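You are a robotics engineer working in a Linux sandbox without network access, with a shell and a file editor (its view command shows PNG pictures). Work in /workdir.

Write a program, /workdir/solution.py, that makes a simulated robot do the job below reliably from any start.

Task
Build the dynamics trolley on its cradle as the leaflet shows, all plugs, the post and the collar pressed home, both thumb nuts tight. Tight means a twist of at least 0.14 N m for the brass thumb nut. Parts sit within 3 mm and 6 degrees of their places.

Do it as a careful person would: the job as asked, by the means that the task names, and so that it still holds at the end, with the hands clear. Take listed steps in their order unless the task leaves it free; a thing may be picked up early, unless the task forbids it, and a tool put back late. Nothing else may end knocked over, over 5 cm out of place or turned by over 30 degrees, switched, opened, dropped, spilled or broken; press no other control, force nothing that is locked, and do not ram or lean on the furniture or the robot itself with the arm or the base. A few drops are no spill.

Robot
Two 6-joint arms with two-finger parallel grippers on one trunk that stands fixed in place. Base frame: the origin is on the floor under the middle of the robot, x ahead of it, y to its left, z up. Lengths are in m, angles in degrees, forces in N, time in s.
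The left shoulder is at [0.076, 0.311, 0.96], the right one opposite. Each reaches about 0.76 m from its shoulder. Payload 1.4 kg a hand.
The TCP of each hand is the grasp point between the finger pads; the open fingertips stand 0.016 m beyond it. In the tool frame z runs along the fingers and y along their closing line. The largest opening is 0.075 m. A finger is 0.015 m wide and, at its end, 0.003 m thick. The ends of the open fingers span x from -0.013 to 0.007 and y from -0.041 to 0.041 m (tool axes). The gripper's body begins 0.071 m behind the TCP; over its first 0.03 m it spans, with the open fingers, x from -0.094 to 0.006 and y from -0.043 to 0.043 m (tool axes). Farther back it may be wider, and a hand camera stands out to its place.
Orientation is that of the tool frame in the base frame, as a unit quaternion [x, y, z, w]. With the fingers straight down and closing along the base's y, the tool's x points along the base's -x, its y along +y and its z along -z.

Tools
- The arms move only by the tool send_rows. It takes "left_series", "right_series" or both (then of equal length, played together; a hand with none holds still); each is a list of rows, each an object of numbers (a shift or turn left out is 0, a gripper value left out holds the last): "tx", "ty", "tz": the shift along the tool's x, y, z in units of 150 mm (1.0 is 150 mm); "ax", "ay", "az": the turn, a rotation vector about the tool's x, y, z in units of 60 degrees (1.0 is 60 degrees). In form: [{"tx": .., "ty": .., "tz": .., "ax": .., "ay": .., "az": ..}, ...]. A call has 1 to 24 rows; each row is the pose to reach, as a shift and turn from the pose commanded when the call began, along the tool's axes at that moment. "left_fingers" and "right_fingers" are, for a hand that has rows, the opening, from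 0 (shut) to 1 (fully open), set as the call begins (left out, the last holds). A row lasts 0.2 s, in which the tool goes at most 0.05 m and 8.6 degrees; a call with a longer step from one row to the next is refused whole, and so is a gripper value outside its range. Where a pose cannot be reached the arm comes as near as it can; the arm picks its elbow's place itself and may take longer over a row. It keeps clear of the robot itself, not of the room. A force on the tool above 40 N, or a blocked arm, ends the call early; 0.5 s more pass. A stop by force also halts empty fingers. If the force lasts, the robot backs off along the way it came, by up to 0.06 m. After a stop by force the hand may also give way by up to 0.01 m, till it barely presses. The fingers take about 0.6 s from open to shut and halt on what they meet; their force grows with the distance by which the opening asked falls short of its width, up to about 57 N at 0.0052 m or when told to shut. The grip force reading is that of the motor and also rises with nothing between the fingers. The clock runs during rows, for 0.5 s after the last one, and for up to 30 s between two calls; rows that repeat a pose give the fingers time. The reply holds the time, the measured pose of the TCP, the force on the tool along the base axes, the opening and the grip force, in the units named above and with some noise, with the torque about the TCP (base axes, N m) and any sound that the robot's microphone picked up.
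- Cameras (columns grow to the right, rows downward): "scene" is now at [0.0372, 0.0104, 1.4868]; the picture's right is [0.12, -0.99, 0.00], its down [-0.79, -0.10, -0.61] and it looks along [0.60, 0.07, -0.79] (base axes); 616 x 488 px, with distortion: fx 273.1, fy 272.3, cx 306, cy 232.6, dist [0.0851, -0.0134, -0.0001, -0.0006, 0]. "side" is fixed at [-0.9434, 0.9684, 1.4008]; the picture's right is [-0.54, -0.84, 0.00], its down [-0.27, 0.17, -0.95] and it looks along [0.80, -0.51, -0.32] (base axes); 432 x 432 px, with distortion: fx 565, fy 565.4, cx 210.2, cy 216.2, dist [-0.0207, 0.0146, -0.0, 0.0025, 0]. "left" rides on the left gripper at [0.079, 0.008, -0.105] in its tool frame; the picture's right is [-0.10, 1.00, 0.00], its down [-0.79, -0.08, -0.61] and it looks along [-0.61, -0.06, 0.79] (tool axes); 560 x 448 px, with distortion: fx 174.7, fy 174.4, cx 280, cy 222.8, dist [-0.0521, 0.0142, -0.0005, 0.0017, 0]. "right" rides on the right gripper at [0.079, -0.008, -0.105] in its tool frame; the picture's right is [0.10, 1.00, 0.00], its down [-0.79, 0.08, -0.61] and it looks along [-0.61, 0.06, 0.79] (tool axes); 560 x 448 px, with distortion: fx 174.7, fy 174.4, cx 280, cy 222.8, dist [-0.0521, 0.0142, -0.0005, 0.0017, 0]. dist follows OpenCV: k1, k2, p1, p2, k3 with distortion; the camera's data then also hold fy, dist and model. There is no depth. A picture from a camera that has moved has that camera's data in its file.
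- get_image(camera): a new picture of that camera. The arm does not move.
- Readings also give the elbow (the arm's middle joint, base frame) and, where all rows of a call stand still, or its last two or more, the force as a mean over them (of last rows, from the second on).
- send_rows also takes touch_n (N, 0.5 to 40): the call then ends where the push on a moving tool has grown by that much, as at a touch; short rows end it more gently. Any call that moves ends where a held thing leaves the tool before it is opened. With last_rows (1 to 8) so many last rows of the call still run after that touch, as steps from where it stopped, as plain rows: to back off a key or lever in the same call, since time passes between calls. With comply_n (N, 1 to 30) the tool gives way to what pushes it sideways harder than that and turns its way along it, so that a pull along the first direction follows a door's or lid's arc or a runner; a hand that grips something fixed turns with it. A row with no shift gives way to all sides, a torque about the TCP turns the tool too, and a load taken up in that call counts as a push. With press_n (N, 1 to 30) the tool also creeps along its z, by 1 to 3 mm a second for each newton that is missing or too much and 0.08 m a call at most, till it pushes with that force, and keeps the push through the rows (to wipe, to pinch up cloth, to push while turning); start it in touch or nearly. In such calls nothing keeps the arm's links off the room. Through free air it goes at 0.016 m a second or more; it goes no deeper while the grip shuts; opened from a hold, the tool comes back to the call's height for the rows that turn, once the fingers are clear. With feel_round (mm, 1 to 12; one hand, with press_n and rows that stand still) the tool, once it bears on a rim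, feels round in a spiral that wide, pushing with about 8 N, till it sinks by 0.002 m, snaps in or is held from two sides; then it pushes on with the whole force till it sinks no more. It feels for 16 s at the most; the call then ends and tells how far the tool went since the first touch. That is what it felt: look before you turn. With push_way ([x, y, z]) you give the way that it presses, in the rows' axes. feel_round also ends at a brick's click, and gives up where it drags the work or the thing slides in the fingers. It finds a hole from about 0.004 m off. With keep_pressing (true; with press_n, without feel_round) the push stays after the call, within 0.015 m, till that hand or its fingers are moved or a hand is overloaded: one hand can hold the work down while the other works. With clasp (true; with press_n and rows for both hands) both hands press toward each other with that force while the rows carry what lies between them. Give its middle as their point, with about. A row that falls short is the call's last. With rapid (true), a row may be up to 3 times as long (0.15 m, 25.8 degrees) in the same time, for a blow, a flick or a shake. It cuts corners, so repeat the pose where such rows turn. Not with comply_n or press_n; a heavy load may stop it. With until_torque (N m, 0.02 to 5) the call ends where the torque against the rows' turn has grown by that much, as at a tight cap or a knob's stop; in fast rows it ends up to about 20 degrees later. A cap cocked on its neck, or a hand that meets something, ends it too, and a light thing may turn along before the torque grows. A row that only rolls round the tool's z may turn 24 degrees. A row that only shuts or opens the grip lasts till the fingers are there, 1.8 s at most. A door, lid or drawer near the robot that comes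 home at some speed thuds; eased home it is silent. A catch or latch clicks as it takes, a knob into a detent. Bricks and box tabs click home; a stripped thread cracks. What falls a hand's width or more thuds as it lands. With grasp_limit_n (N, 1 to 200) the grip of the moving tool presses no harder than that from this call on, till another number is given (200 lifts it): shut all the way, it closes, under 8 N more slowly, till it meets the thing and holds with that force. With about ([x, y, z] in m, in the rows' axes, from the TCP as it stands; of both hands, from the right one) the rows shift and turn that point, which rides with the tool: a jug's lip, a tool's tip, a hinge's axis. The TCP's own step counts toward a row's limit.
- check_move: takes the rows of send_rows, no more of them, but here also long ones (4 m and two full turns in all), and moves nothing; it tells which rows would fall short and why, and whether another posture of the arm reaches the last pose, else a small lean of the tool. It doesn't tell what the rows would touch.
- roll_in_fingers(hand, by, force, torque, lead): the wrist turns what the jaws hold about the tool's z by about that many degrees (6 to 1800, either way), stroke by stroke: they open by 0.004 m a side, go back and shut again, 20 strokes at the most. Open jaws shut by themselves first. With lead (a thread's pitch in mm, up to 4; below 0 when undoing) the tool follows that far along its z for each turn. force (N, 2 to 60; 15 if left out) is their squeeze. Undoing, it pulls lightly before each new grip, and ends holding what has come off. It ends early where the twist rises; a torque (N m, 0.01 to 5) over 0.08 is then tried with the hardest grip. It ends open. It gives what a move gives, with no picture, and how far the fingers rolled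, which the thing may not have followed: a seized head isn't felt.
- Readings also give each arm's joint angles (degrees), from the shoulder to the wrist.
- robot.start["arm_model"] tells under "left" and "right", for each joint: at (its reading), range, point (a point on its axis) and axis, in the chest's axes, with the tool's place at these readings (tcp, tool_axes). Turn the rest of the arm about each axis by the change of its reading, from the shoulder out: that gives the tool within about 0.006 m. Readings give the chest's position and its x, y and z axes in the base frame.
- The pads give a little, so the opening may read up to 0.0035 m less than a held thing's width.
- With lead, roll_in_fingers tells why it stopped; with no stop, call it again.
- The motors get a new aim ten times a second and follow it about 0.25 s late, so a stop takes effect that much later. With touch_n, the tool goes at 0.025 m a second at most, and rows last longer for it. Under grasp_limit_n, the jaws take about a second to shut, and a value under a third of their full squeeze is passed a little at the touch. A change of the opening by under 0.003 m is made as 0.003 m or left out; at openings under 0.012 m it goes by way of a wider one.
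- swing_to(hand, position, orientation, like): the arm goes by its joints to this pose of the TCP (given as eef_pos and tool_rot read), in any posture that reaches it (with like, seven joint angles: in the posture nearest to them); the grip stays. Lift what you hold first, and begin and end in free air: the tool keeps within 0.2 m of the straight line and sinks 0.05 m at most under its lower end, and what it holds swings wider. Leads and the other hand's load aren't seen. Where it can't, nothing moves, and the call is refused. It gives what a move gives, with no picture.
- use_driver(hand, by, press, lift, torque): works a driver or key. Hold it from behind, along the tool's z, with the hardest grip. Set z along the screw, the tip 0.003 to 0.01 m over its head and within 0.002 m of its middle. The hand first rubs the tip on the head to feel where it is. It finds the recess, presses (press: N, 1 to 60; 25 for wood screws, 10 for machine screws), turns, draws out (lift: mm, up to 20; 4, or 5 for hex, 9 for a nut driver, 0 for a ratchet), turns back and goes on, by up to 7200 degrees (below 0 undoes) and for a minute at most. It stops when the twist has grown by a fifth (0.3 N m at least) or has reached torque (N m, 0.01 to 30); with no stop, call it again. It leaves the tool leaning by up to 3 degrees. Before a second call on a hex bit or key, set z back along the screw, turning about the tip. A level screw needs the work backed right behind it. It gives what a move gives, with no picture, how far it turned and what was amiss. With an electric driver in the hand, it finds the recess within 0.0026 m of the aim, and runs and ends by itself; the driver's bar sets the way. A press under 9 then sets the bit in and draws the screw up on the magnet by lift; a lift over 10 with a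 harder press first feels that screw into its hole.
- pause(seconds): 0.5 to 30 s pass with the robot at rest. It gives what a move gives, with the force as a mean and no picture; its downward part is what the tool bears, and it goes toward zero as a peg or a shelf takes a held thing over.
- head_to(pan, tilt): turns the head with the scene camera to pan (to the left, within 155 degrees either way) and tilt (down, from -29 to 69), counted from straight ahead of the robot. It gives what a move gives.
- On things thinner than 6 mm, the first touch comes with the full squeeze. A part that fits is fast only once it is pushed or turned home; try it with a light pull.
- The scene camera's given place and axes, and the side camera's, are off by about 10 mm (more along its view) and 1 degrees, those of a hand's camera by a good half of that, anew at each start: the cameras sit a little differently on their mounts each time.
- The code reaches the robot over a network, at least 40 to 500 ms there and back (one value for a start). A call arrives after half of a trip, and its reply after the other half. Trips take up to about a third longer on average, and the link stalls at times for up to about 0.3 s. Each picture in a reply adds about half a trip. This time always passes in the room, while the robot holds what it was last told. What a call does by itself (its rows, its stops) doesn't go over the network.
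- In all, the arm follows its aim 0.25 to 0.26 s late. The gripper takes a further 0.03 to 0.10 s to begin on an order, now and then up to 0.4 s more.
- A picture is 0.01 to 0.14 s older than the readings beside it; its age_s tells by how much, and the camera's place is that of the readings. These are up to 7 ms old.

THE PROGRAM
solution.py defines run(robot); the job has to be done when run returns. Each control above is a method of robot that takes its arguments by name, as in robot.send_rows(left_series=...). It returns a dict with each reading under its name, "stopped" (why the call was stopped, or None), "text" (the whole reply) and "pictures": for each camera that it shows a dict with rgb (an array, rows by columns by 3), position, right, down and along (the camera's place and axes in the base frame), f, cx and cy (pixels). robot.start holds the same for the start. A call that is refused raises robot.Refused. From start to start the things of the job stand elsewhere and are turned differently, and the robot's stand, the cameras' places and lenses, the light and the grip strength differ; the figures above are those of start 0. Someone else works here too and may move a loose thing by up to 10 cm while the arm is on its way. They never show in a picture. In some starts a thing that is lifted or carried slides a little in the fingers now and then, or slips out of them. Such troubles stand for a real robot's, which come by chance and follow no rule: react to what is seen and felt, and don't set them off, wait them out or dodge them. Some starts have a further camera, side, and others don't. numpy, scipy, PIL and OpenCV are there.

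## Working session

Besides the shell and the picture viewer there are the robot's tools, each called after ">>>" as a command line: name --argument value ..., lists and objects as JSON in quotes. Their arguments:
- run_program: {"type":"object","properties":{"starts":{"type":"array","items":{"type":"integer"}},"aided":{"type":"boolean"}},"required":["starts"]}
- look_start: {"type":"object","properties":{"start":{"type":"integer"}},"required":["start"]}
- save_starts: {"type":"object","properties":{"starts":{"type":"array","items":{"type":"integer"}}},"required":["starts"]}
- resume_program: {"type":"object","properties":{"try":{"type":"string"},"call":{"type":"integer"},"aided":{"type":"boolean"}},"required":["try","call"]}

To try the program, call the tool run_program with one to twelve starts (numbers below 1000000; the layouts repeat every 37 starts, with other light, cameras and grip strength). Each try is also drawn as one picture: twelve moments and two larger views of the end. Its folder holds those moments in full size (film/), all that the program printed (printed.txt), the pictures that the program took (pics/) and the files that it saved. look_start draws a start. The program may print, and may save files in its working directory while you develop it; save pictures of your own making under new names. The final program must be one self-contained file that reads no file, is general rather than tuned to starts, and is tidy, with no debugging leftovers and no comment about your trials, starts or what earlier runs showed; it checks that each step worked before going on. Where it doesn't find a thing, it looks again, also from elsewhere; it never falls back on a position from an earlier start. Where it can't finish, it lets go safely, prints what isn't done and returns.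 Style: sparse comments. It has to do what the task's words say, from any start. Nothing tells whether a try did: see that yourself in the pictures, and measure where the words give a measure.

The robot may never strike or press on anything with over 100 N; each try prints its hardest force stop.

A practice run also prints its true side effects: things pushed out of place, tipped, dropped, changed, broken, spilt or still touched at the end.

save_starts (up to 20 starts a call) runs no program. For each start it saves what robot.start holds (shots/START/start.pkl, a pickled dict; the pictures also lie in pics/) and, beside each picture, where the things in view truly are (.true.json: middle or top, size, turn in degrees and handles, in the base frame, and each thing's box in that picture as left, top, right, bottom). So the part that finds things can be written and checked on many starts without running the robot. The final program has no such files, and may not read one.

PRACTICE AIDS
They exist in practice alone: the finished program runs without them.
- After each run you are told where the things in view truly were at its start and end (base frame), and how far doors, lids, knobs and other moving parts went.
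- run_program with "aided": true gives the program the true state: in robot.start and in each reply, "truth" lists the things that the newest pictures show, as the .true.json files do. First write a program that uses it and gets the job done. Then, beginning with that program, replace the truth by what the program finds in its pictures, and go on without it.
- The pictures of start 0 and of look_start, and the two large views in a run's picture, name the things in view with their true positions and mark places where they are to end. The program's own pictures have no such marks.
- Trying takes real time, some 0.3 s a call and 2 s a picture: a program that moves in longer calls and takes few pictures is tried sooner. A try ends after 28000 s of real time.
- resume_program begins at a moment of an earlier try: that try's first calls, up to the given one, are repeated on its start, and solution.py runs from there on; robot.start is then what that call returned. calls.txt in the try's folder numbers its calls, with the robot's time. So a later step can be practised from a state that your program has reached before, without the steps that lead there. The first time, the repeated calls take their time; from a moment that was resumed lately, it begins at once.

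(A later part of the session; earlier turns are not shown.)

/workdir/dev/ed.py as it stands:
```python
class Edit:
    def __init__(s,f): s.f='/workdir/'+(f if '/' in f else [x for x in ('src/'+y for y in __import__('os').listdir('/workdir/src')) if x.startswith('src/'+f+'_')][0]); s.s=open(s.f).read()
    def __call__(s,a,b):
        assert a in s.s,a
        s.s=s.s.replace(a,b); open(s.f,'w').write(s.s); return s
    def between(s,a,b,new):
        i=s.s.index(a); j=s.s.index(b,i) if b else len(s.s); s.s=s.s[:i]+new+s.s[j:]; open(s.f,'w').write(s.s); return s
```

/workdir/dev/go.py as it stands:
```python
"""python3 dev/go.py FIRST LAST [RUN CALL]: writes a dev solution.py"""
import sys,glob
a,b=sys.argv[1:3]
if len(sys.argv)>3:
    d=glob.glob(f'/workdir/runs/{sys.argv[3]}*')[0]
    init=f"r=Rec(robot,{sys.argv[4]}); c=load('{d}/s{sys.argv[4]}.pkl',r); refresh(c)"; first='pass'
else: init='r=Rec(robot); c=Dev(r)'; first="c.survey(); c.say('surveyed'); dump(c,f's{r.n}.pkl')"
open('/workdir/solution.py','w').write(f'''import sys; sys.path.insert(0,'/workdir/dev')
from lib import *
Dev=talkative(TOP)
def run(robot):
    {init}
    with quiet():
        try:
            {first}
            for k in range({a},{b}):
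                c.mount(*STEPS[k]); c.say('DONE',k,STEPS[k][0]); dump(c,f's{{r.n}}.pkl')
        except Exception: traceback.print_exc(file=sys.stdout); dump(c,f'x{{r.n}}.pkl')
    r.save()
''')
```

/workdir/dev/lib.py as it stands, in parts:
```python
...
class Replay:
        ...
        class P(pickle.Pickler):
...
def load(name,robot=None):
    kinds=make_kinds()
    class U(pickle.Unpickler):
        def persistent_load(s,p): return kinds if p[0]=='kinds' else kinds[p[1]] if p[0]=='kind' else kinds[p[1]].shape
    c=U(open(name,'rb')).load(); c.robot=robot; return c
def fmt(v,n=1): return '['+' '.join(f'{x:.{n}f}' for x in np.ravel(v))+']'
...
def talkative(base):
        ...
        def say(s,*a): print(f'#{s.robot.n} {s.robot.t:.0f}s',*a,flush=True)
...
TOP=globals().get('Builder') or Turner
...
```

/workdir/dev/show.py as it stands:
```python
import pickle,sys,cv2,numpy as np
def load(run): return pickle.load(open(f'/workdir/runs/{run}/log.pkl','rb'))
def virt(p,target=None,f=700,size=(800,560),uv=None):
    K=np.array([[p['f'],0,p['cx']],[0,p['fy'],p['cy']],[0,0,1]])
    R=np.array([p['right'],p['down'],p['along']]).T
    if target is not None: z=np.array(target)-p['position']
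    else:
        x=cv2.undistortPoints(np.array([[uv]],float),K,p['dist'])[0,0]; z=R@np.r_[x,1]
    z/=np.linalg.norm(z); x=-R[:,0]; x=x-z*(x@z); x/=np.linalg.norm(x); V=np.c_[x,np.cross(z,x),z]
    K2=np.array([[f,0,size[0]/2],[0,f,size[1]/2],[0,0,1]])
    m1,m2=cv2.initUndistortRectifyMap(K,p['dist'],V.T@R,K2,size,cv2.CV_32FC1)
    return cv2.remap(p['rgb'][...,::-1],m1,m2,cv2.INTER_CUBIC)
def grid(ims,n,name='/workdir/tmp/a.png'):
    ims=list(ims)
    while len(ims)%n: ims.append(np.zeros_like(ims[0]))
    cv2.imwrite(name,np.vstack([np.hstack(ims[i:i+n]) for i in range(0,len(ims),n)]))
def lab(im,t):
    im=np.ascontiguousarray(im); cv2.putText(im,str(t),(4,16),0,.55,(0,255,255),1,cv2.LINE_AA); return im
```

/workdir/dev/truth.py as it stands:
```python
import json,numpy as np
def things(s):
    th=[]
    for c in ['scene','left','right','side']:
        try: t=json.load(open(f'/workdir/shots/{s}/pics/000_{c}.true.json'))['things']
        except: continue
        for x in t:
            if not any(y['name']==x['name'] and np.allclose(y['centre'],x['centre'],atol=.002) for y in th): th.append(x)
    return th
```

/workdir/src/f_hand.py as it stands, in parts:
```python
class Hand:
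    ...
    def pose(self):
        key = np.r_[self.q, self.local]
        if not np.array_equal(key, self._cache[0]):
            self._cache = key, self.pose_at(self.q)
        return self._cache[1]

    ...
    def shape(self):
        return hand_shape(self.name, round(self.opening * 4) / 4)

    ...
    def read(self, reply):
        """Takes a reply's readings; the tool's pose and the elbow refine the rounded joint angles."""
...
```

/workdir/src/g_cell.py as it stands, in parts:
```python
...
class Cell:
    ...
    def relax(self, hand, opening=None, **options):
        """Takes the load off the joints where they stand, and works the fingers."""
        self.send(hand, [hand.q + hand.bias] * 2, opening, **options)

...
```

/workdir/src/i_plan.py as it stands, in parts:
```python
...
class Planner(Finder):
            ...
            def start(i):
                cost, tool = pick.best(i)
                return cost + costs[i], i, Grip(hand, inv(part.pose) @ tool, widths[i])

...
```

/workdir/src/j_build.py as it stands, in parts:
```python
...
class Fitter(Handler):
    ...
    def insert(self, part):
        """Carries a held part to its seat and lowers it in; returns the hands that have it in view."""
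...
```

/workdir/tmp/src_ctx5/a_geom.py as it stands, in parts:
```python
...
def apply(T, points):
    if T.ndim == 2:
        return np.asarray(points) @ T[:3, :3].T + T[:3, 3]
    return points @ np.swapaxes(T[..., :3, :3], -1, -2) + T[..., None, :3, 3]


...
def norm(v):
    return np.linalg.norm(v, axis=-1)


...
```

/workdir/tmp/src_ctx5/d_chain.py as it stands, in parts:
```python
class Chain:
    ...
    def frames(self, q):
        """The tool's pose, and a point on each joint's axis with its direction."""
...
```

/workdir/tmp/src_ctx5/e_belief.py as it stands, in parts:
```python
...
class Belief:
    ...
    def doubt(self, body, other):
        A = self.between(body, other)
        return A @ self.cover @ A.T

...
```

>>> run_program --starts '[2,11,14]' --aided true

```text
start 2: the program ran to its end; ended at 60 s after 34 calls; force stops 0; side effects: none; picture: runs/022_start2/film.png
truly, at the start (base frame, m): wheel set middle [0.524, 0.461, 0.785], turned -93.0 degrees; wheel set middle [0.519, 0.384, 0.785], turned -93.0 degrees; ballast block middle [0.632, 0.439, 0.772], turned -93.0 degrees; trolley deck middle [0.694, 0.375, 0.779], turned -93.0 degrees; brass mass middle [0.499, -0.173, 0.776], turned 176.0 degrees; brass mass middle [0.493, -0.253, 0.776], turned 176.0 degrees; red mass middle [0.488, -0.333, 0.777], turned 176.0 degrees; timing card middle [0.628, -0.262, 0.789], turned -94.0 degrees; axle keeper middle [0.484, 0.305, 0.764], turned -93.0 degrees; brass thumb nut middle [0.424, -0.163, 0.769], turned 176.0 degrees; axle keeper middle [0.544, 0.301, 0.764], turned -93.0 degrees; brass thumb nut middle [0.42, -0.228, 0.769], turned 176.0 degrees; mass post middle [0.413, -0.333, 0.778], turned 176.0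 degrees; grip collar middle [0.416, -0.283, 0.769], turned 176.0 degrees; card clip middle [0.569, -0.173, 0.773], turned -94.0 degrees; red buffer middle [0.559, -0.332, 0.766], turned -94.0 degrees
truly, at the end (base frame, m): wheel set middle [0.524, 0.461, 0.785], turned -93.0 degrees; wheel set middle [0.519, 0.384, 0.785], turned -93.0 degrees; ballast block middle [0.632, 0.439, 0.772], turned -93.0 degrees; trolley deck middle [0.694, 0.375, 0.779], turned -93.0 degrees; brass mass middle [0.499, -0.173, 0.776], turned 176.0 degrees; brass mass middle [0.493, -0.253, 0.776], turned 176.0 degrees; red mass middle [0.488, -0.333, 0.777], turned 176.0 degrees; timing card middle [0.628, -0.261, 0.789], turned -94.0 degrees; axle keeper middle [0.484, 0.305, 0.764], turned -93.0 degrees; brass thumb nut middle [0.424, -0.163, 0.769], turned 176.0 degrees; axle keeper middle [0.544, 0.301, 0.764], turned -93.0 degrees; brass thumb nut middle [0.42, -0.228, 0.769], turned 176.0 degrees; mass post middle [0.413, -0.333, 0.778], turned 176.0 degrees; grip collar middle [0.416, -0.283, 0.769], turned 176.0 degrees; card clip middle [0.569, -0.173, 0.773], turned -94.0 degrees; red buffer middle [0.559, -0.332, 0.766], turned -94.0 degrees
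#31 54s [{'name': 'timing card', 'centre': [0.626, -0.261, 0.811], 'size': [0.09, 0.002, 0.055], 'yaw': -94.0, 'tilt': 1, 'foot_top_z': [0.784, 0.839]}]

start 11: the program ran to its end; ended at 48 s after 27 calls; force stops 0; side effects: none; picture: runs/022_start11/film.png
truly, at the start (base frame, m): wheel set middle [0.452, 0.443, 0.785], turned -77.0 degrees; wheel set middle [0.469, 0.367, 0.785], turned -77.0 degrees; ballast block middle [0.563, 0.452, 0.772], turned -77.0 degrees; trolley deck middle [0.64, 0.407, 0.779], turned -77.0 degrees; brass mass middle [0.524, -0.18, 0.776], turned 177.0 degrees; brass mass middle [0.519, -0.26, 0.776], turned 177.0 degrees; red mass middle [0.515, -0.34, 0.777], turned 177.0 degrees; timing card middle [0.654, -0.268, 0.789], turned -93.0 degrees; axle keeper middle [0.458, 0.281, 0.764], turned -77.0 degrees; brass thumb nut middle [0.449, -0.171, 0.769], turned 177.0 degrees; axle keeper middle [0.516, 0.295, 0.764], turned -77.0 degrees; brass thumb nut middle [0.445, -0.236, 0.769], turned 177.0 degrees; mass post middle [0.44, -0.341, 0.778], turned 177.0 degrees; grip collar middle [0.442, -0.291, 0.769], turned 177.0 degrees; card clip middle [0.594, -0.179, 0.773], turned -93.0 degrees; red buffer middle [0.585, -0.338, 0.766], turned -93.0 degrees
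truly, at the end (base frame, m): wheel set middle [0.452, 0.443, 0.785], turned -77.0 degrees; wheel set middle [0.469, 0.367, 0.785], turned -77.0 degrees; ballast block middle [0.563, 0.452, 0.772], turned -77.0 degrees; trolley deck middle [0.64, 0.407, 0.779], turned -77.0 degrees; brass mass middle [0.524, -0.18, 0.776], turned 177.0 degrees; brass mass middle [0.519, -0.26, 0.776], turned 177.0 degrees; red mass middle [0.515, -0.34, 0.777], turned 177.0 degrees; timing card middle [0.654, -0.268, 0.789], turned -93.0 degrees; axle keeper middle [0.458, 0.281, 0.764], turned -77.0 degrees; brass thumb nut middle [0.449, -0.171, 0.769], turned 177.0 degrees; axle keeper middle [0.516, 0.295, 0.764], turned -77.0 degrees; brass thumb nut middle [0.445, -0.236, 0.769], turned 177.0 degrees; mass post middle [0.44, -0.341, 0.778], turned 177.0 degrees; grip collar middle [0.442, -0.291, 0.769], turned 177.0 degrees; card clip middle [0.594, -0.179, 0.773], turned -93.0 degrees; red buffer middle [0.585, -0.338, 0.766], turned -93.0 degrees
#24 42s [{'name': 'timing card', 'centre': [0.65, -0.268, 0.807], 'size': [0.09, 0.002, 0.055], 'yaw': -93.0, 'tilt': 0, 'foot_top_z': [0.779, 0.834]}]

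start 14: the program ran to its end; ended at 57 s after 29 calls; force stops 0; side effects: tr card is still touched; picture: runs/022_start14/film.png
truly, at the start (base frame, m): wheel set middle [0.506, 0.447, 0.785], turned -96.0 degrees; wheel set middle [0.497, 0.369, 0.785], turned -96.0 degrees; ballast block middle [0.614, 0.419, 0.772], turned -96.0 degrees; trolley deck middle [0.672, 0.352, 0.779], turned -96.0 degrees; brass mass middle [0.538, -0.191, 0.776], turned -172.0 degrees; brass mass middle [0.548, -0.27, 0.776], turned -172.0 degrees; red mass middle [0.559, -0.35, 0.777], turned -172.0 degrees; timing card middle [0.682, -0.252, 0.789], turned -82.0 degrees; axle keeper middle [0.459, 0.292, 0.764], turned -96.0 degrees; brass thumb nut middle [0.463, -0.196, 0.769], turned -172.0 degrees; axle keeper middle [0.518, 0.286, 0.764], turned -96.0 degrees; brass thumb nut middle [0.471, -0.261, 0.769], turned -172.0 degrees; mass post middle [0.486, -0.365, 0.778], turned -172.0 degrees; grip collar middle [0.479, -0.315, 0.769], turned -172.0 degrees; card clip middle [0.606, -0.177, 0.773], turned -82.0 degrees; red buffer middle [0.628, -0.335, 0.766], turned -82.0 degrees
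truly, at the end (base frame, m): wheel set middle [0.506, 0.447, 0.785], turned -96.0 degrees; wheel set middle [0.497, 0.369, 0.785], turned -96.0 degrees; ballast block middle [0.614, 0.419, 0.772], turned -96.0 degrees; trolley deck middle [0.672, 0.352, 0.779], turned -96.0 degrees; brass mass middle [0.538, -0.191, 0.776], turned -172.0 degrees; brass mass middle [0.548, -0.27, 0.776], turned -172.0 degrees; red mass middle [0.559, -0.35, 0.777], turned -172.0 degrees; timing card middle [0.693, -0.251, 0.808], turned -82.0 degrees; axle keeper middle [0.459, 0.292, 0.764], turned -96.0 degrees; brass thumb nut middle [0.463, -0.196, 0.769], turned -172.0 degrees; axle keeper middle [0.518, 0.286, 0.764], turned -96.0 degrees; brass thumb nut middle [0.471, -0.261, 0.769], turned -172.0 degrees; mass post middle [0.486, -0.365, 0.778], turned -172.0 degrees; grip collar middle [0.479, -0.315, 0.769], turned -172.0 degrees; card clip middle [0.606, -0.177, 0.773], turned -82.0 degrees; red buffer middle [0.628, -0.335, 0.766], turned -82.0 degrees
#29 56s [{'name': 'timing card', 'centre': [0.693, -0.251, 0.808], 'size': [0.09, 0.002, 0.055], 'yaw': -82.0, 'tilt': 28, 'foot_top_z': [0.782, 0.833]}]
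```

```bash
cd /workdir && for d in runs/022*; do echo $d; ls -l --time-style=+%T $d/solution.py $d/log.txt | awk '{print $6}'; tail -n +5 $d/log.txt | cut -c1-220; done
```

```text
runs/022_start11
19:15:27
19:14:53
#14 31s 654.7396347892867
#14 31s 55.74391243294984
#16 35s   look r board 0.80 card 0.91 local  doubt [0.2 0.4 0.3][0.2 0.1 0.2]
#18 36s   look r board 0.82 card 0.92 local  doubt [0.1 0.3 0.2][0.2 0.1 0.2]
#19 38s   settle 0.93 in 0
#20 39s 30.700000000000003 0.1
#21 40s 24.0 21.3
#22 40s   look r board 0.83 card 0.90 local  doubt [0.1 0.3 0.2][0.2 0.1 0.2]
#22 40s [{'name': 'timing card', 'centre': [0.654, -0.268, 0.79], 'size': [0.09, 0.002, 0.055], 'yaw': -93.0, 'tilt': 0, 'foot_top_z': [0.762, 0.817]}]
#24 42s   hold r card 0.84 n201 moved [0.2 0.1 0.0][0.1 -0.0 -0.1] 24.5
#24 42s [{'name': 'timing card', 'centre': [0.65, -0.268, 0.807], 'size': [0.09, 0.002, 0.055], 'yaw': -93.0, 'tilt': 0, 'foot_top_z': [0.779, 0.834]}]
runs/022_start14
19:15:41
19:14:53
#14 34s 686.880592642655
#14 34s 26
#14 34s 12.836376999777329
#16 39s   look r board 0.70 card 0.67 local  doubt [0.3 0.2 0.4][0.2 0.2 0.2]
#18 41s   look r board 0.71 card 0.68 local  doubt [0.2 0.2 0.3][0.2 0.2 0.1]
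#24 50s   settle 3.14 in 5
#25 52s 14.1 0.1
#26 54s 3.3 12.8
#27 54s   look r board 0.73 card 0.68 local  doubt [0.2 0.2 0.3][0.1 0.2 0.1]
#27 54s [{'name': 'timing card', 'centre': [0.683, -0.252, 0.79], 'size': [0.09, 0.002, 0.055], 'yaw': -82.0, 'tilt': 1, 'foot_top_z': [0.762, 0.817]}]
#29 56s   hold r card 0.05 n150 moved [0.0 0.0 0.0][0.0 0.0 0.0] 1.5
the card does not show in the fingers
#29 56s [{'name': 'timing card', 'centre': [0.693, -0.251, 0.808], 'size': [0.09, 0.002, 0.055], 'yaw': -82.0, 'tilt': 28, 'foot_top_z': [0.782, 0.833]}]
runs/022_start2
19:15:35
19:14:52
#16 35s 624.0277091847469
#16 35s 63.359490108790496
#18 39s   look r board 0.74 card 0.84 local  doubt [0.2 0.4 0.2][0.2 0.1 0.2]
#20 41s   look r board 0.75 card 0.87 local  doubt [0.1 0.3 0.2][0.2 0.1 0.2]
#26 49s   settle 1.92 in 5
#27 50s 24.2 51.6
#28 52s 24.2 50.7
#29 52s   look r board 0.79 card 0.85 local  doubt [0.1 0.3 0.2][0.2 0.1 0.2]
#29 52s [{'name': 'timing card', 'centre': [0.628, -0.261, 0.79], 'size': [0.09, 0.002, 0.055], 'yaw': -94.0, 'tilt': 0, 'foot_top_z': [0.762, 0.817]}]
#31 54s   hold r card 0.86 n197 moved [-0.1 -0.0 0.1][0.1 0.1 -0.0] 23.9
#31 54s [{'name': 'timing card', 'centre': [0.626, -0.261, 0.811], 'size': [0.09, 0.002, 0.055], 'yaw': -94.0, 'tilt': 1, 'foot_top_z': [0.784, 0.839]}]
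```

```bash
cd /workdir
cat > tmp/e.py <<'E'
from ed import Edit
j=Edit('j')
j("""        if hand.opening > width + 1:
            self.relax(hand)
""","""        for _ in range(3):
            if hand.opening > width + 1:
                self.relax(hand)
""")
l=Edit('dev/lib.py')
l("            focus=getattr(s,'focus',None)\n","""            focus=getattr(s,'focus',None); s.compare()
""")
l("        def settle(","""        def compare(s):
            names={'wheel set':'wheel set','ballast block':'ballast','trolley deck':'deck','brass mass':'brass mass','red mass':'red mass','timing card':'card','axle keeper':'keeper','brass thumb nut':'nut','mass post':'post','grip collar':'collar','card clip':'clip','red buffer':'buffer','tow hitch':'tow eye'}
            told=s.__dict__.setdefault('_told',{})
            for t in s.robot.truth or []:
                ps=[p for p in s.parts if p.name==names.get(t['name'])]
                if ps and all(p.found for p in ps) and s.robot.n>14:
                    d=min((np.array(t['centre'])*1000-apply(p.pose,p.shape.centre) for p in ps),key=norm)
                    if norm(d)>9 and norm(told.get(t['name'],0)-d)>6: s.say('  TRUTH',t['name'],fmt(d,0),t['centre'],t['yaw'],t['tilt']); told[t['name']]=d
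        def settle(""")
E
PYTHONPATH=dev python3 tmp/e.py; python3 dev/go.py 0 17
```

```text
(no output)
```

>>> run_program --starts '[7,2,0,33,19,23]' --aided true

```text
start 7: the program ran to its end; ended at 611 s after 343 calls; force stops 0; side effects: tr hitch is still touched; picture: runs/023_start7/film.png
truly, at the start (base frame, m): wheel set middle [0.323, 0.441, 0.785], turned -90.0 degrees; wheel set middle [0.323, 0.363, 0.785], turned -90.0 degrees; ballast block middle [0.433, 0.425, 0.772], turned -90.0 degrees; trolley deck middle [0.498, 0.365, 0.779], turned -90.0 degrees; brass mass middle [0.359, -0.187, 0.776], turned 177.0 degrees; brass mass middle [0.355, -0.267, 0.776], turned 177.0 degrees; red mass middle [0.351, -0.347, 0.777], turned 177.0 degrees; timing card middle [0.49, -0.274, 0.789], turned -93.0 degrees; axle keeper middle [0.249, 0.23, 0.749], turned 123.0 degrees; brass thumb nut middle [0.284, -0.179, 0.769], turned 177.0 degrees; axle keeper middle [0.345, 0.223, 0.749], turned -169.0 degrees; brass thumb nut middle [0.281, -0.244, 0.769], turned 177.0 degrees; mass post middle [0.276, -0.348, 0.778], turned 177.0 degrees; grip collar middle [0.278, -0.298, 0.769], turned 177.0 degrees; card clip middle [0.429, -0.186, 0.773], turned -93.0 degrees; red buffer middle [0.421, -0.345, 0.766], turned -93.0 degrees
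truly, at the end (base frame, m): wheel set middle [0.438, -0.039, 0.786], turned 90.0 degrees; wheel set middle [0.437, 0.138, 0.786], turned 90.0 degrees; ballast block middle [0.438, 0.05, 0.789], turned -91.0 degrees; trolley deck middle [0.498, 0.365, 0.779], turned -90.0 degrees; brass mass middle [0.359, -0.187, 0.776], turned 177.0 degrees; brass mass middle [0.355, -0.267, 0.776], turned 177.0 degrees; red mass middle [0.351, -0.347, 0.777], turned 177.0 degrees; timing card middle [0.49, -0.274, 0.789], turned -93.0 degrees; axle keeper middle [0.437, -0.039, 0.792], turned 90.0 degrees; brass thumb nut middle [0.284, -0.179, 0.769], turned 177.0 degrees; axle keeper middle [0.438, 0.137, 0.792], turned 90.0 degrees; brass thumb nut middle [0.281, -0.244, 0.769], turned 177.0 degrees; mass post middle [0.276, -0.348, 0.778], turned 177.0 degrees; grip collar middle [0.278, -0.298, 0.769], turned 177.0 degrees; card clip middle [0.429, -0.186, 0.773], turned -93.0 degrees; red buffer middle [0.421, -0.345, 0.766], turned -93.0 degrees
  r = _umath_linalg.det(a, signature=signature)
numpy.linalg.LinAlgError: SVD did not converge

start 2: the program ran to its end; ended at 320 s after 196 calls; force stops 0; side effects: tr keeper1 is still touched; picture: runs/023_start2/film.png
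truly, at the start (base frame, m): wheel set middle [0.524, 0.461, 0.785], turned -93.0 degrees; wheel set middle [0.519, 0.384, 0.785], turned -93.0 degrees; ballast block middle [0.632, 0.439, 0.772], turned -93.0 degrees; trolley deck middle [0.694, 0.375, 0.779], turned -93.0 degrees; brass mass middle [0.499, -0.173, 0.776], turned 176.0 degrees; brass mass middle [0.493, -0.253, 0.776], turned 176.0 degrees; red mass middle [0.488, -0.333, 0.777], turned 176.0 degrees; timing card middle [0.628, -0.262, 0.789], turned -94.0 degrees; axle keeper middle [0.484, 0.305, 0.764], turned -93.0 degrees; brass thumb nut middle [0.424, -0.163, 0.769], turned 176.0 degrees; axle keeper middle [0.544, 0.301, 0.764], turned -93.0 degrees; brass thumb nut middle [0.42, -0.228, 0.769], turned 176.0 degrees; mass post middle [0.413, -0.333, 0.778], turned 176.0 degrees; grip collar middle [0.416, -0.283, 0.769], turned 176.0 degrees; card clip middle [0.569, -0.173, 0.773], turned -94.0 degrees; red buffer middle [0.559, -0.332, 0.766], turned -94.0 degrees
truly, at the end (base frame, m): wheel set middle [0.588, -0.038, 0.786], turned 90.0 degrees; wheel set middle [0.588, 0.139, 0.786], turned -90.0 degrees; ballast block middle [0.589, 0.051, 0.789], turned -91.0 degrees; trolley deck middle [0.694, 0.375, 0.779], turned -93.0 degrees; brass mass middle [0.499, -0.173, 0.776], turned 176.0 degrees; brass mass middle [0.493, -0.253, 0.776], turned 176.0 degrees; red mass middle [0.488, -0.333, 0.777], turned 176.0 degrees; timing card middle [0.628, -0.262, 0.789], turned -94.0 degrees; axle keeper middle [0.484, 0.305, 0.764], turned -93.0 degrees; brass thumb nut middle [0.424, -0.163, 0.769], turned 176.0 degrees; axle keeper middle [0.59, -0.04, 0.821], turned -92.0 degrees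; brass thumb nut middle [0.42, -0.228, 0.769], turned 176.0 degrees; mass post middle [0.413, -0.333, 0.778], turned 176.0 degrees; grip collar middle [0.416, -0.283, 0.769], turned 176.0 degrees; card clip middle [0.569, -0.173, 0.773], turned -94.0 degrees; red buffer middle [0.559, -0.332, 0.766], turned -94.0 degrees
  r = _umath_linalg.det(a, signature=signature)
numpy.linalg.LinAlgError: SVD did not converge

start 0: the program ran to its end; ended at 351 s after 177 calls; force stops 0; side effects: none; picture: runs/023_start0/film.png
truly, at the start (base frame, m): wheel set middle [0.4, 0.535, 0.785], turned -93.0 degrees; wheel set middle [0.396, 0.457, 0.785], turned -93.0 degrees; ballast block middle [0.509, 0.514, 0.772], turned -93.0 degrees; trolley deck middle [0.571, 0.451, 0.779], turned -93.0 degrees; brass mass middle [0.447, -0.135, 0.776], turned 177.0 degrees; brass mass middle [0.444, -0.215, 0.776], turned 177.0 degrees; red mass middle [0.44, -0.295, 0.777], turned 177.0 degrees; timing card middle [0.578, -0.221, 0.789], turned -93.0 degrees; axle keeper middle [0.313, 0.451, 0.749], turned 100.0 degrees; brass thumb nut middle [0.372, -0.127, 0.769], turned 177.0 degrees; axle keeper middle [0.379, 0.3, 0.749], turned 6.0 degrees; brass thumb nut middle [0.369, -0.192, 0.769], turned 177.0 degrees; mass post middle [0.365, -0.297, 0.778], turned 177.0 degrees; grip collar middle [0.367, -0.247, 0.769], turned 177.0 degrees; card clip middle [0.517, -0.133, 0.773], turned -93.0 degrees; red buffer middle [0.51, -0.293, 0.766], turned -93.0 degrees
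truly, at the end (base frame, m): wheel set middle [0.538, 0.012, 0.786], turned 90.0 degrees; wheel set middle [0.539, 0.188, 0.786], turned 90.0 degrees; ballast block middle [0.536, 0.101, 0.796], turned -90.0 degrees; trolley deck middle [0.571, 0.451, 0.779], turned -93.0 degrees; brass mass middle [0.447, -0.135, 0.776], turned 177.0 degrees; brass mass middle [0.444, -0.215, 0.776], turned 177.0 degrees; red mass middle [0.44, -0.295, 0.777], turned 177.0 degrees; timing card middle [0.578, -0.221, 0.789], turned -93.0 degrees; axle keeper middle [0.313, 0.451, 0.749], turned 100.0 degrees; brass thumb nut middle [0.372, -0.127, 0.769], turned 177.0 degrees; axle keeper middle [0.379, 0.3, 0.749], turned 6.0 degrees; brass thumb nut middle [0.369, -0.192, 0.769], turned 177.0 degrees; mass post middle [0.365, -0.297, 0.778], turned 177.0 degrees; grip collar middle [0.367, -0.247, 0.769], turned 177.0 degrees; card clip middle [0.517, -0.133, 0.773], turned -93.0 degrees; red buffer middle [0.51, -0.293, 0.766], turned -93.0 degrees
lib.Trouble: the ballast could not be fitted

start 33: the program ran to its end; ended at 820 s after 402 calls; force stops 0; side effects: none; picture: runs/023_start33/film.png
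truly, at the start (base frame, m): wheel set middle [0.473, 0.341, 0.785], turned -90.0 degrees; wheel set middle [0.473, 0.263, 0.785], turned -90.0 degrees; ballast block middle [0.583, 0.325, 0.772], turned -90.0 degrees; trolley deck middle [0.648, 0.265, 0.779], turned -90.0 degrees; brass mass middle [0.507, -0.286, 0.776], turned -179.0 degrees; brass mass middle [0.508, -0.366, 0.776], turned -179.0 degrees; red mass middle [0.508, -0.446, 0.777], turned -179.0 degrees; timing card middle [0.643, -0.365, 0.789], turned -89.0 degrees; axle keeper middle [0.443, 0.182, 0.764], turned -90.0 degrees; brass thumb nut middle [0.432, -0.282, 0.769], turned -179.0 degrees; axle keeper middle [0.58, 0.121, 0.749], turned 31.0 degrees; brass thumb nut middle [0.432, -0.347, 0.769], turned -179.0 degrees; mass post middle [0.433, -0.452, 0.778], turned -179.0 degrees; grip collar middle [0.433, -0.402, 0.769], turned -179.0 degrees; card clip middle [0.577, -0.28, 0.773], turned -89.0 degrees; red buffer middle [0.578, -0.44, 0.766], turned -89.0 degrees
truly, at the end (base frame, m): wheel set middle [0.588, -0.138, 0.786], turned 90.0 degrees; wheel set middle [0.589, 0.038, 0.786], turned -90.0 degrees; ballast block middle [0.588, -0.049, 0.789], turned -90.0 degrees; trolley deck middle [0.648, 0.265, 0.779], turned -90.0 degrees; brass mass middle [0.507, -0.286, 0.776], turned -179.0 degrees; brass mass middle [0.508, -0.366, 0.776], turned -179.0 degrees; red mass middle [0.508, -0.446, 0.777], turned -179.0 degrees; timing card middle [0.643, -0.365, 0.789], turned -89.0 degrees; axle keeper middle [0.588, -0.138, 0.792], turned -90.0 degrees; brass thumb nut middle [0.432, -0.282, 0.769], turned -179.0 degrees; axle keeper middle [0.58, 0.121, 0.749], turned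 31.0 degrees; brass thumb nut middle [0.432, -0.347, 0.769], turned -179.0 degrees; mass post middle [0.433, -0.452, 0.778], turned -179.0 degrees; grip collar middle [0.433, -0.402, 0.769], turned -179.0 degrees; card clip middle [0.577, -0.28, 0.773], turned -89.0 degrees; red buffer middle [0.578, -0.44, 0.766], turned -89.0 degrees
lib.Trouble: the keeper could not be fitted

start 19: the program ran to its end; ended at 723 s after 457 calls; force stops 0; side effects: none; picture: runs/023_start19/film.png
truly, at the start (base frame, m): wheel set middle [0.358, 0.384, 0.785], turned -91.0 degrees; wheel set middle [0.356, 0.306, 0.785], turned -91.0 degrees; ballast block middle [0.468, 0.365, 0.772], turned -91.0 degrees; trolley deck middle [0.531, 0.304, 0.779], turned -91.0 degrees; brass mass middle [0.407, -0.236, 0.776], turned 179.0 degrees; brass mass middle [0.406, -0.316, 0.776], turned 179.0 degrees; red mass middle [0.405, -0.396, 0.777], turned 179.0 degrees; timing card middle [0.541, -0.318, 0.789], turned -91.0 degrees; axle keeper middle [0.324, 0.226, 0.764], turned -91.0 degrees; brass thumb nut middle [0.332, -0.23, 0.769], turned 179.0 degrees; axle keeper middle [0.27, 0.255, 0.749], turned 105.0 degrees; brass thumb nut middle [0.331, -0.295, 0.769], turned 179.0 degrees; mass post middle [0.329, -0.4, 0.778], turned 179.0 degrees; grip collar middle [0.33, -0.35, 0.769], turned 179.0 degrees; card clip middle [0.477, -0.232, 0.773], turned -91.0 degrees; red buffer middle [0.475, -0.392, 0.766], turned -91.0 degrees
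truly, at the end (base frame, m): wheel set middle [0.49, -0.083, 0.788], turned 93.0 degrees; wheel set middle [0.482, 0.092, 0.791], turned 93.0 degrees; ballast block middle [0.487, 0.004, 0.792], turned -87.0 degrees; trolley deck middle [0.531, 0.303, 0.779], turned -91.0 degrees; brass mass middle [0.407, -0.236, 0.776], turned 179.0 degrees; brass mass middle [0.406, -0.316, 0.776], turned 179.0 degrees; red mass middle [0.405, -0.396, 0.777], turned 179.0 degrees; timing card middle [0.541, -0.318, 0.789], turned -91.0 degrees; axle keeper middle [0.49, -0.084, 0.794], turned -88.0 degrees; brass thumb nut middle [0.332, -0.23, 0.769], turned 179.0 degrees; axle keeper middle [0.482, 0.092, 0.797], turned 92.0 degrees; brass thumb nut middle [0.331, -0.295, 0.769], turned 179.0 degrees; mass post middle [0.329, -0.4, 0.778], turned 179.0 degrees; grip collar middle [0.33, -0.35, 0.769], turned 179.0 degrees; card clip middle [0.477, -0.232, 0.773], turned -91.0 degrees; red buffer middle [0.475, -0.392, 0.766], turned -91.0 degrees
lib.Trouble: the keeper could not be fitted

start 23: the program ran to its end; ended at 422 s after 257 calls; force stops 0; side effects: none; picture: runs/023_start23/film.png
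truly, at the start (base frame, m): wheel set middle [0.286, 0.467, 0.785], turned -89.0 degrees; wheel set middle [0.288, 0.389, 0.785], turned -89.0 degrees; ballast block middle [0.396, 0.454, 0.772], turned -89.0 degrees; trolley deck middle [0.463, 0.395, 0.779], turned -89.0 degrees; brass mass middle [0.391, -0.131, 0.776], turned 179.0 degrees; brass mass middle [0.39, -0.211, 0.776], turned 179.0 degrees; red mass middle [0.39, -0.291, 0.777], turned 179.0 degrees; timing card middle [0.525, -0.213, 0.789], turned -91.0 degrees; axle keeper middle [0.26, 0.307, 0.764], turned -89.0 degrees; brass thumb nut middle [0.316, -0.126, 0.769], turned 179.0 degrees; axle keeper middle [0.344, 0.25, 0.749], turned -165.0 degrees; brass thumb nut middle [0.316, -0.191, 0.769], turned 179.0 degrees; mass post middle [0.315, -0.296, 0.778], turned 179.0 degrees; grip collar middle [0.315, -0.246, 0.769], turned 179.0 degrees; card clip middle [0.461, -0.127, 0.773], turned -91.0 degrees; red buffer middle [0.46, -0.287, 0.766], turned -91.0 degrees
truly, at the end (base frame, m): wheel set middle [0.438, 0.012, 0.786], turned 90.0 degrees; wheel set middle [0.438, 0.188, 0.786], turned 90.0 degrees; ballast block middle [0.435, 0.101, 0.796], turned -89.0 degrees; trolley deck middle [0.463, 0.395, 0.779], turned -89.0 degrees; brass mass middle [0.391, -0.131, 0.776], turned 179.0 degrees; brass mass middle [0.39, -0.211, 0.776], turned 179.0 degrees; red mass middle [0.39, -0.291, 0.777], turned 179.0 degrees; timing card middle [0.525, -0.213, 0.789], turned -91.0 degrees; axle keeper middle [0.26, 0.307, 0.764], turned -89.0 degrees; brass thumb nut middle [0.316, -0.126, 0.769], turned 179.0 degrees; axle keeper middle [0.344, 0.25, 0.749], turned -165.0 degrees; brass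 thumb nut middle [0.316, -0.191, 0.769], turned 179.0 degrees; mass post middle [0.315, -0.296, 0.778], turned 179.0 degrees; grip collar middle [0.315, -0.246, 0.769], turned 179.0 degrees; card clip middle [0.461, -0.127, 0.773], turned -91.0 degrees; red buffer middle [0.46, -0.287, 0.766], turned -91.0 degrees
lib.Trouble: the ballast could not be fitted
```

```bash
cd /workdir && for d in runs/023*; do echo $d $(ls -l --time-style=+%T $d/solution.py $d/log.txt | awk '{print $6}'); grep -E "DONE|attempt|TRUTH|Error|Trouble" $d/log.txt | cut -c1-130 | awk '/DONE/{printf "%s ",$4; next}{print "\n  "$0}'; echo; done
```

```text
runs/023_start0 19:21:50 19:16:53

  #15 28s   TRUTH axle keeper [-48 73 -15] [0.313, 0.451, 0.749] 100.0 90

  #15 28s   TRUTH axle keeper [18 -78 -15] [0.379, 0.3, 0.749] 6.0 90
0 1 
  The ballast, attempt 1: the ballast is not home.

  The ballast, attempt 2: the right arm stopped: stopped in row 9 (right hand): the arm was blocked; the commanded pose is now the m

  The ballast, attempt 3: the left arm is held up.

  The ballast, attempt 4: the left arm is held up.

  The ballast, attempt 5: the left arm is held up.

  The ballast, attempt 6: the left arm is held up.
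 
      raise Trouble(f'the {name} could not be fitted')

  lib.Trouble: the ballast could not be fitted

runs/023_start19 19:29:57 19:17:06

  #15 28s   TRUTH axle keeper [-54 28 -15] [0.27, 0.255, 0.749] 105.0 90
0 
  The wheel set, attempt 1: the wheel set is not home.
1 2 3 
  The keeper, attempt 1: the keeper is not home.

  The keeper, attempt 2: the keeper is not home.

  The keeper, attempt 3: the keeper is not home.

  The keeper, attempt 4: the keeper is not home.

  #372 599s   TRUTH wheel set [-0 1 18] [0.487, 0.09, 0.804] 90.0 7

  #372 599s   TRUTH ballast block [1 0 11] [0.487, 0.001, 0.8] -90.0 5

  #377 610s   TRUTH wheel set [-5 2 10] [0.482, 0.091, 0.796] 92.0 9

  The keeper, attempt 5: the keeper is not home.

  #425 677s   TRUTH wheel set [-1 3 17] [0.485, 0.093, 0.805] 91.0 7

  #430 688s   TRUTH wheel set [-6 2 13] [0.48, 0.092, 0.801] 92.0 8

  The keeper, attempt 6: the keeper is not home.
 
      raise Trouble(f'the {name} could not be fitted')

  lib.Trouble: the keeper could not be fitted

runs/023_start2 19:22:29 19:17:04
0 1 2 
  The keeper, attempt 1: the left arm stopped: stopped in row 3 (left hand): the arm was blocked; the commanded pose is now the meas
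 
      self.bring(part, 0.5 * attempt)

      raise LinAlgError("SVD did not converge")

  numpy.linalg.LinAlgError: SVD did not converge

runs/023_start23 19:23:07 19:16:53

  #15 25s   TRUTH axle keeper [27 -60 -15] [0.344, 0.25, 0.749] -165.0 90
0 
  The wheel set, attempt 1: the wheel set is not home.
1 
  The ballast, attempt 1: the ballast is not home.

  The ballast, attempt 2: no grip brings the ballast to its place.

  #184 291s   TRUTH ballast block [-40 -31 25] [0.435, 0.101, 0.796] -89.0 0

  #195 317s   TRUTH ballast block [-43 -10 7] [0.435, 0.101, 0.796] -89.0 0

  The ballast, attempt 3: the ballast is not where it was.

  #200 324s   TRUTH ballast block [-53 -13 8] [0.435, 0.101, 0.796] -89.0 0

  #221 372s   TRUTH ballast block [259 -603 46] [0.435, 0.101, 0.796] -89.0 0

  The ballast, attempt 4: the left fingers missed the ballast.

  #237 390s   TRUTH ballast block [261 -595 48] [0.435, 0.101, 0.796] -89.0 0

  The ballast, attempt 5: the right arm stopped: stopped in row 7 (right hand): the arm was blocked (forearm on something outside); 

  The ballast, attempt 6: the left arm is held up.
 
      raise Trouble(f'the {name} could not be fitted')

  lib.Trouble: the ballast could not be fitted

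runs/023_start33 19:29:47 19:16:53

  #15 33s   TRUTH axle keeper [78 -60 -15] [0.58, 0.121, 0.749] 31.0 90
0 
  The wheel set, attempt 1: the wheel set is not home.

  The wheel set, attempt 2: the left fingers do not get to the wheel set.

  The wheel set, attempt 3: the wheel set is not home.

  The wheel set, attempt 4: the wheel set is not home.
1 2 
  The keeper, attempt 1: the right arm cannot reach.

  The keeper, attempt 2: the right arm cannot reach.

  The keeper, attempt 3: the right arm cannot reach.

  The keeper, attempt 4: the right arm is held up.

  The keeper, attempt 5: the keeper is not home.

  The keeper, attempt 6: the keeper is not home.
 
      raise Trouble(f'the {name} could not be fitted')

  lib.Trouble: the keeper could not be fitted

runs/023_start7 19:27:21 19:16:53

  #15 30s   TRUTH axle keeper [-46 -55 -15] [0.249, 0.23, 0.749] 123.0 90

  #15 30s   TRUTH axle keeper [-10 -62 -15] [0.345, 0.223, 0.749] -169.0 90
0 1 2 3 
  The keeper, attempt 1: the left arm stopped: stopped in row 23 (left hand): the held thing left the tool; the commanded pose is no
4 
  The tow eye, attempt 1: the right fingers do not get to the tow eye.

  The tow eye, attempt 2: the tow eye does not show in the fingers.
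 
      self.bring(part, 0.5 * attempt)

      raise LinAlgError("SVD did not converge")

  numpy.linalg.LinAlgError: SVD did not converge
```

```bash
cd /workdir && cat > dev/lg.sh <<'E'
#!/bin/bash
# lg.sh RUN FROM TO
awk -v a=$2 -v b=$3 '/^#/{n=substr($1,2)+0} n>=a&&n<=b' /workdir/runs/$1/log.txt | sed -E 's/^(#[0-9]+) [0-9]+s +/\1 /; s/ local  doubt.*//; s/ doubt.*//; s/the commanded pose is now the measured one//; s/-0\.0/0/g; s/([ \[])0\.0/\10/g' | cut -c1-170
E
chmod +x dev/lg.sh; dev/lg.sh 023_start0 90 180
```

```text
#91 offset [1.3 -1.1 -1.9] 2.4  
#91 DONE 1 wheel set
#91 PLAN ballast 1.9 [('l', 60, 20)] 2s
#93 look l board 0.80 ballast 0.56
#95 look l board 0.81 ballast 0.51
#97 settle 0.75 in 1
#98 closed 59.7/60.0 [-0.5 0.2 0.6][-0.2 -0.3 0.1]
#99 look l board 0.80 ballast 0.52
#101 hold l ballast 0.57 n93 moved [-0.2 -1.2 -0.9][-1.9 0.2 -0.6] 59.7
#106 look l cradle 0.69 wheel set 0.44
#106 hold l ballast 0.77 n79 moved [0.1 -0.1 -0.1][-0.4 -0.3 -0.4] 59.7
#107 look r cradle 0.70 ballast 0.35 local [0.1 -0.1 0.7][-1.3 0.1 0.1]
#109 look l cradle 0.68 wheel set 0.46
#109 hold l ballast 0.65 n55 moved [0.1 0.1 -0.1][-0.2 -0.1 -0.1] 59.7
#110 look r cradle 0.71 ballast 0.14 local [0.1 0 0.6][-1.6 0 0.1]
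#117 settle 3.78 in 7
#117 offset [-1.6 0.9 7.7] 0.4 [-3.2 1.0 -2.9] 59.7
#118 offset [-2.5 1.3 5.2] 0.7 [-0.9 1.3 1.1] 59.7
#119 offset [-2.7 -0.1 4.7] 0.6 [-1.7 1.3 6.5] 59.7
#126 look l cradle 0.67 ballast 0.50
#127 look r cradle 0.72 ballast 0.56
#129 offset [-2.6 1.1 6.2] 0.7  
The ballast, attempt 1: the ballast is not home.
#133 look l cradle 0.70 ballast 0.68
#135 look l cradle 0.48 ballast 0.22
#140 look l cradle 0.67 post 9.00
#142 look l cradle 0.71 post 9.00
#142 inspect ballast [572.0 91.0 758.0] False [0 0 -1260.0][0 0 0]
#144 look l cradle 0.72 post 0.10
#146 look l cradle 0.50 post 9.00
#146 inspect ballast [575.0 127.0 758.0] False [0 0 -1260.0][0 0 0]
#147 TEXT the right forearm leant on something, up to 59 N | stops so far: 1 | stopped in row 9 (right hand): the arm was blocked;  [3.7 -1.4 1.5]
The ballast, attempt 2: the right arm stopped: stopped in row 9 (right hand): the arm was blocked; .
#148 TEXT stops so far: 1 [-6.0 0.6 -0.5]
#149 TEXT stops so far: 1 [-6.4 0.7 0.4]
#150 TEXT stops so far: 1 [3.9 1.9 1.8]
#151 TEXT stops so far: 1 [3.2 -2.2 0.8]
#152 TEXT stops so far: 1 [-2.7 1.6 -1.0]
#153 TEXT stops so far: 1 [-3.0 2.8 -2.8]
#155 TEXT stops so far: 1 [-1.9 1.5 -2.3]
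The ballast, attempt 3: the left arm is held up.
#156 TEXT stops so far: 1 [-2.2 1.7 0.2]
#157 TEXT stops so far: 1 [-2.2 1.2 1.0]
#158 TEXT stops so far: 1 [3.1 1.4 1.8]
#159 TEXT stops so far: 1 [4.0 1.1 1.3]
#161 TEXT stops so far: 1 [-6.4 3.9 -0.4]
The ballast, attempt 4: the left arm is held up.
#162 TEXT stops so far: 1 [-6.6 4.3 -1.1]
#163 TEXT stops so far: 1 [-5.5 5.2 0.6]
#164 TEXT stops so far: 1 [2.8 2.1 0.7]
#165 TEXT stops so far: 1 [3.4 0.1 1.3]
#167 TEXT stops so far: 1 [-6.7 4.6 -0.6]
The ballast, attempt 5: the left arm is held up.
#168 TEXT stops so far: 1 [-5.8 3.7 -0.2]
#169 TEXT stops so far: 1 [-3.5 2.7 1.0]
#170 TEXT stops so far: 1 [2.4 1.3 0.7]
#171 TEXT stops so far: 1 [2.7 1.1 0.6]
#173 TEXT stops so far: 1 [-6.0 4.0 0.9]
#174 look l cradle 0.67 post 9.00
#175 TEXT stops so far: 1 [-0.2 0.4 2.0]
#176 look l cradle 0.61 post 0.15
#176 inspect ballast [572.0 91.0 758.0] False [0 0 -1260.1][0 0 0]
#177 TEXT stops so far: 1 [6.9 -4.2 -0.6]
The ballast, attempt 6: the left arm is held up.
Traceback (most recent call last):
  File "solution.py", line 10, in run
    c.mount(*STEPS[k]); c.say('DONE',k,STEPS[k][0]); dump(c,f's{r.n}.pkl')
    ~~~~~~~^^^^^^^^^^^
  File "/workdir/src/l_run.py", line 65, in mount
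    raise Trouble(f'the {name} could not be fitted')
lib.Trouble: the ballast could not be fitted
```

```bash
cd /workdir && ls runs/023_start0/film | head -30; sed -n 140,160p runs/023_start0/calls.txt | cut -c1-200; python3 - <<'E'
import cv2
im=cv2.imread('/workdir/runs/023_start0/film.png'); print(im.shape); cv2.imwrite('/workdir/tmp/a.png',cv2.resize(im,None,fx=1100/im.shape[1],fy=1100/im.shape[1],interpolation=cv2.INTER_AREA))
E
```

```text
00_0s.png
01_15s.png
02_41s.png
03_67s.png
04_90s.png
05_114s.png
06_149s.png
07_181s.png
08_227s.png
09_258s.png
10_306s.png
11_351s.png
140 263.5 s get_image
141 269.1 s send_rows
142 269.3 s get_image
143 272.6 s send_rows
144 272.9 s get_image
145 276.3 s send_rows
146 276.6 s get_image
147 279.6 s send_rows
148 280.8 s send_rows
149 282.0 s send_rows
150 287.4 s send_rows
151 289.8 s send_rows
152 290.8 s swing_to
153 292.1 s head_to
154 292.4 s get_image
155 297.5 s send_rows
156 298.7 s send_rows
157 299.9 s send_rows
158 304.5 s send_rows
159 305.8 s head_to
160 306.0 s get_image
(1000, 1280, 3)
```

View /workdir/tmp/a.png

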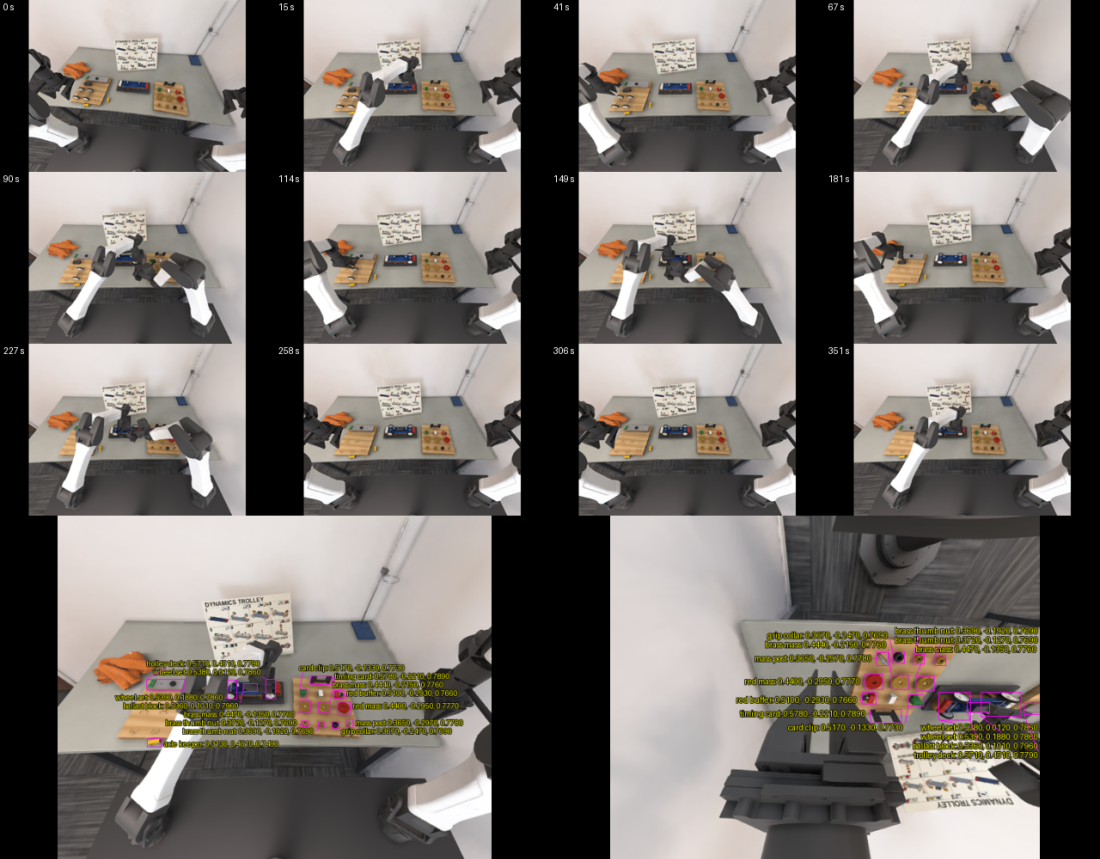

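```bash
cd /workdir && cat > tmp/q.py <<'E'
import sys; sys.path.insert(0,'/workdir/dev')
from lib import *
Dev=talkative(TOP)
def states(run,ns):
    d=glob.glob(f'/workdir/runs/{run}')[0]
    st,log=pickle.load(open(d+'/log.pkl','rb')); L={n:(name,k,r) for n,name,k,r in log}
    c=load(sorted(glob.glob(d+'/x*.pkl')+glob.glob(d+'/s*.pkl'),key=os.path.getmtime)[-1])
    for n in ns:
        name,k,r=L[n]
        if name=='get_image': continue
        for h in c.hands:
            if h.name+'_series' in k or k.get('hand')==h.name:
                h.read(r); P=h.chain.frames(h.q+h.error)[1]
                print(n,h.name,'q',fmt(np.degrees(h.q),0),'tcp',fmt(h.pose[:3,3],0),'cam',fmt(h.camera.pose[:3,3],0),'wrist',fmt(P[3],0),fmt(P[4],0),'F',h.force,r['stopped'] and r['stopped'][:50])
    return c,L
if __name__=='__main__': states(sys.argv[1],map(int,sys.argv[2:]))
E
python3 tmp/q.py 023_start0 143 145 147 150 151 155 158 161; python3 tmp/q.py 023_start23 $(grep -E "blocked" runs/023_start23/log.txt | grep TEXT | sed 's/#//;s/ .*//')
python3 - <<'E'
import sys; sys.path.insert(0,'/workdir/dev')
from lib import *
from show import virt
LAY=pickle.load(open('/workdir/tmp/layouts.pkl','rb')); ims=[]
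for s in (0,2,7,23,33,5):
    st=pickle.load(open(f'/workdir/shots/{s}/start.pkl','rb')); C=LAY[s]['C'][:3,3]/1000
    ims.append(lab(virt(st['pictures']['scene'],C+(.2,0,.08),f=480,size=(360,280))[::-1,::-1],s))
grid(ims,3)
E
```

```text
143 left q [23 66 30 69 90 -24] tcp [560 111 860] cam [492 184 942] wrist [531 104 1103] [585 82 1042] F [ 0.3 -0.3 -1.3] None
145 left q [14 61 49 58 64 -60] tcp [569 130 830] cam [554 247 881] wrist [545 179 1068] [600 166 1006] F [ 7.1 -1.6  0.1] None
147 right q [-37 40 63 76 98 -56] tcp [368 -596 923] cam [310 -616 1021] wrist [413 -566 1158] [443 -589 1084] F [ 3.7 -1.4  1.5] stopped in row 9 (right hand): the arm was blocked
150 left q [-27 10 94 78 92 -27] tcp [288 450 982] cam [213 457 1087] wrist [338 446 1221] [373 464 1147] F [3.9 1.9 1.8] None
151 right q [-28 8 97 75 90 -27] tcp [292 -442 974] cam [223 -449 1067] wrist [329 -449 1214] [362 -467 1139] F [ 3.2 -2.2  0.8] None
155 left q [35 66 39 68 102 -68] tcp [537 63 835] cam [538 127 947] wrist [485 13 1064] [526 -15 996] F [ 0.2 -0.5  0.6] None
158 left q [-27 9 94 78 92 -27] tcp [287 449 984] cam [212 457 1089] wrist [337 447 1224] [372 465 1150] F [3.1 1.4 1.8] None
161 left q [35 67 36 70 102 -67] tcp [537 63 835] cam [538 126 948] wrist [486 11 1064] [527 -16 996] F [-6.4  3.9 -0.4] None
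249 right q [-41 30 74 76 90 -28] tcp [315 -554 949] cam [241 -547 1059] wrist [356 -568 1190] [384 -593 1115] F [ 2.9 -1.6  1.4] stopped in row 7 (right hand): the arm was blocked
```

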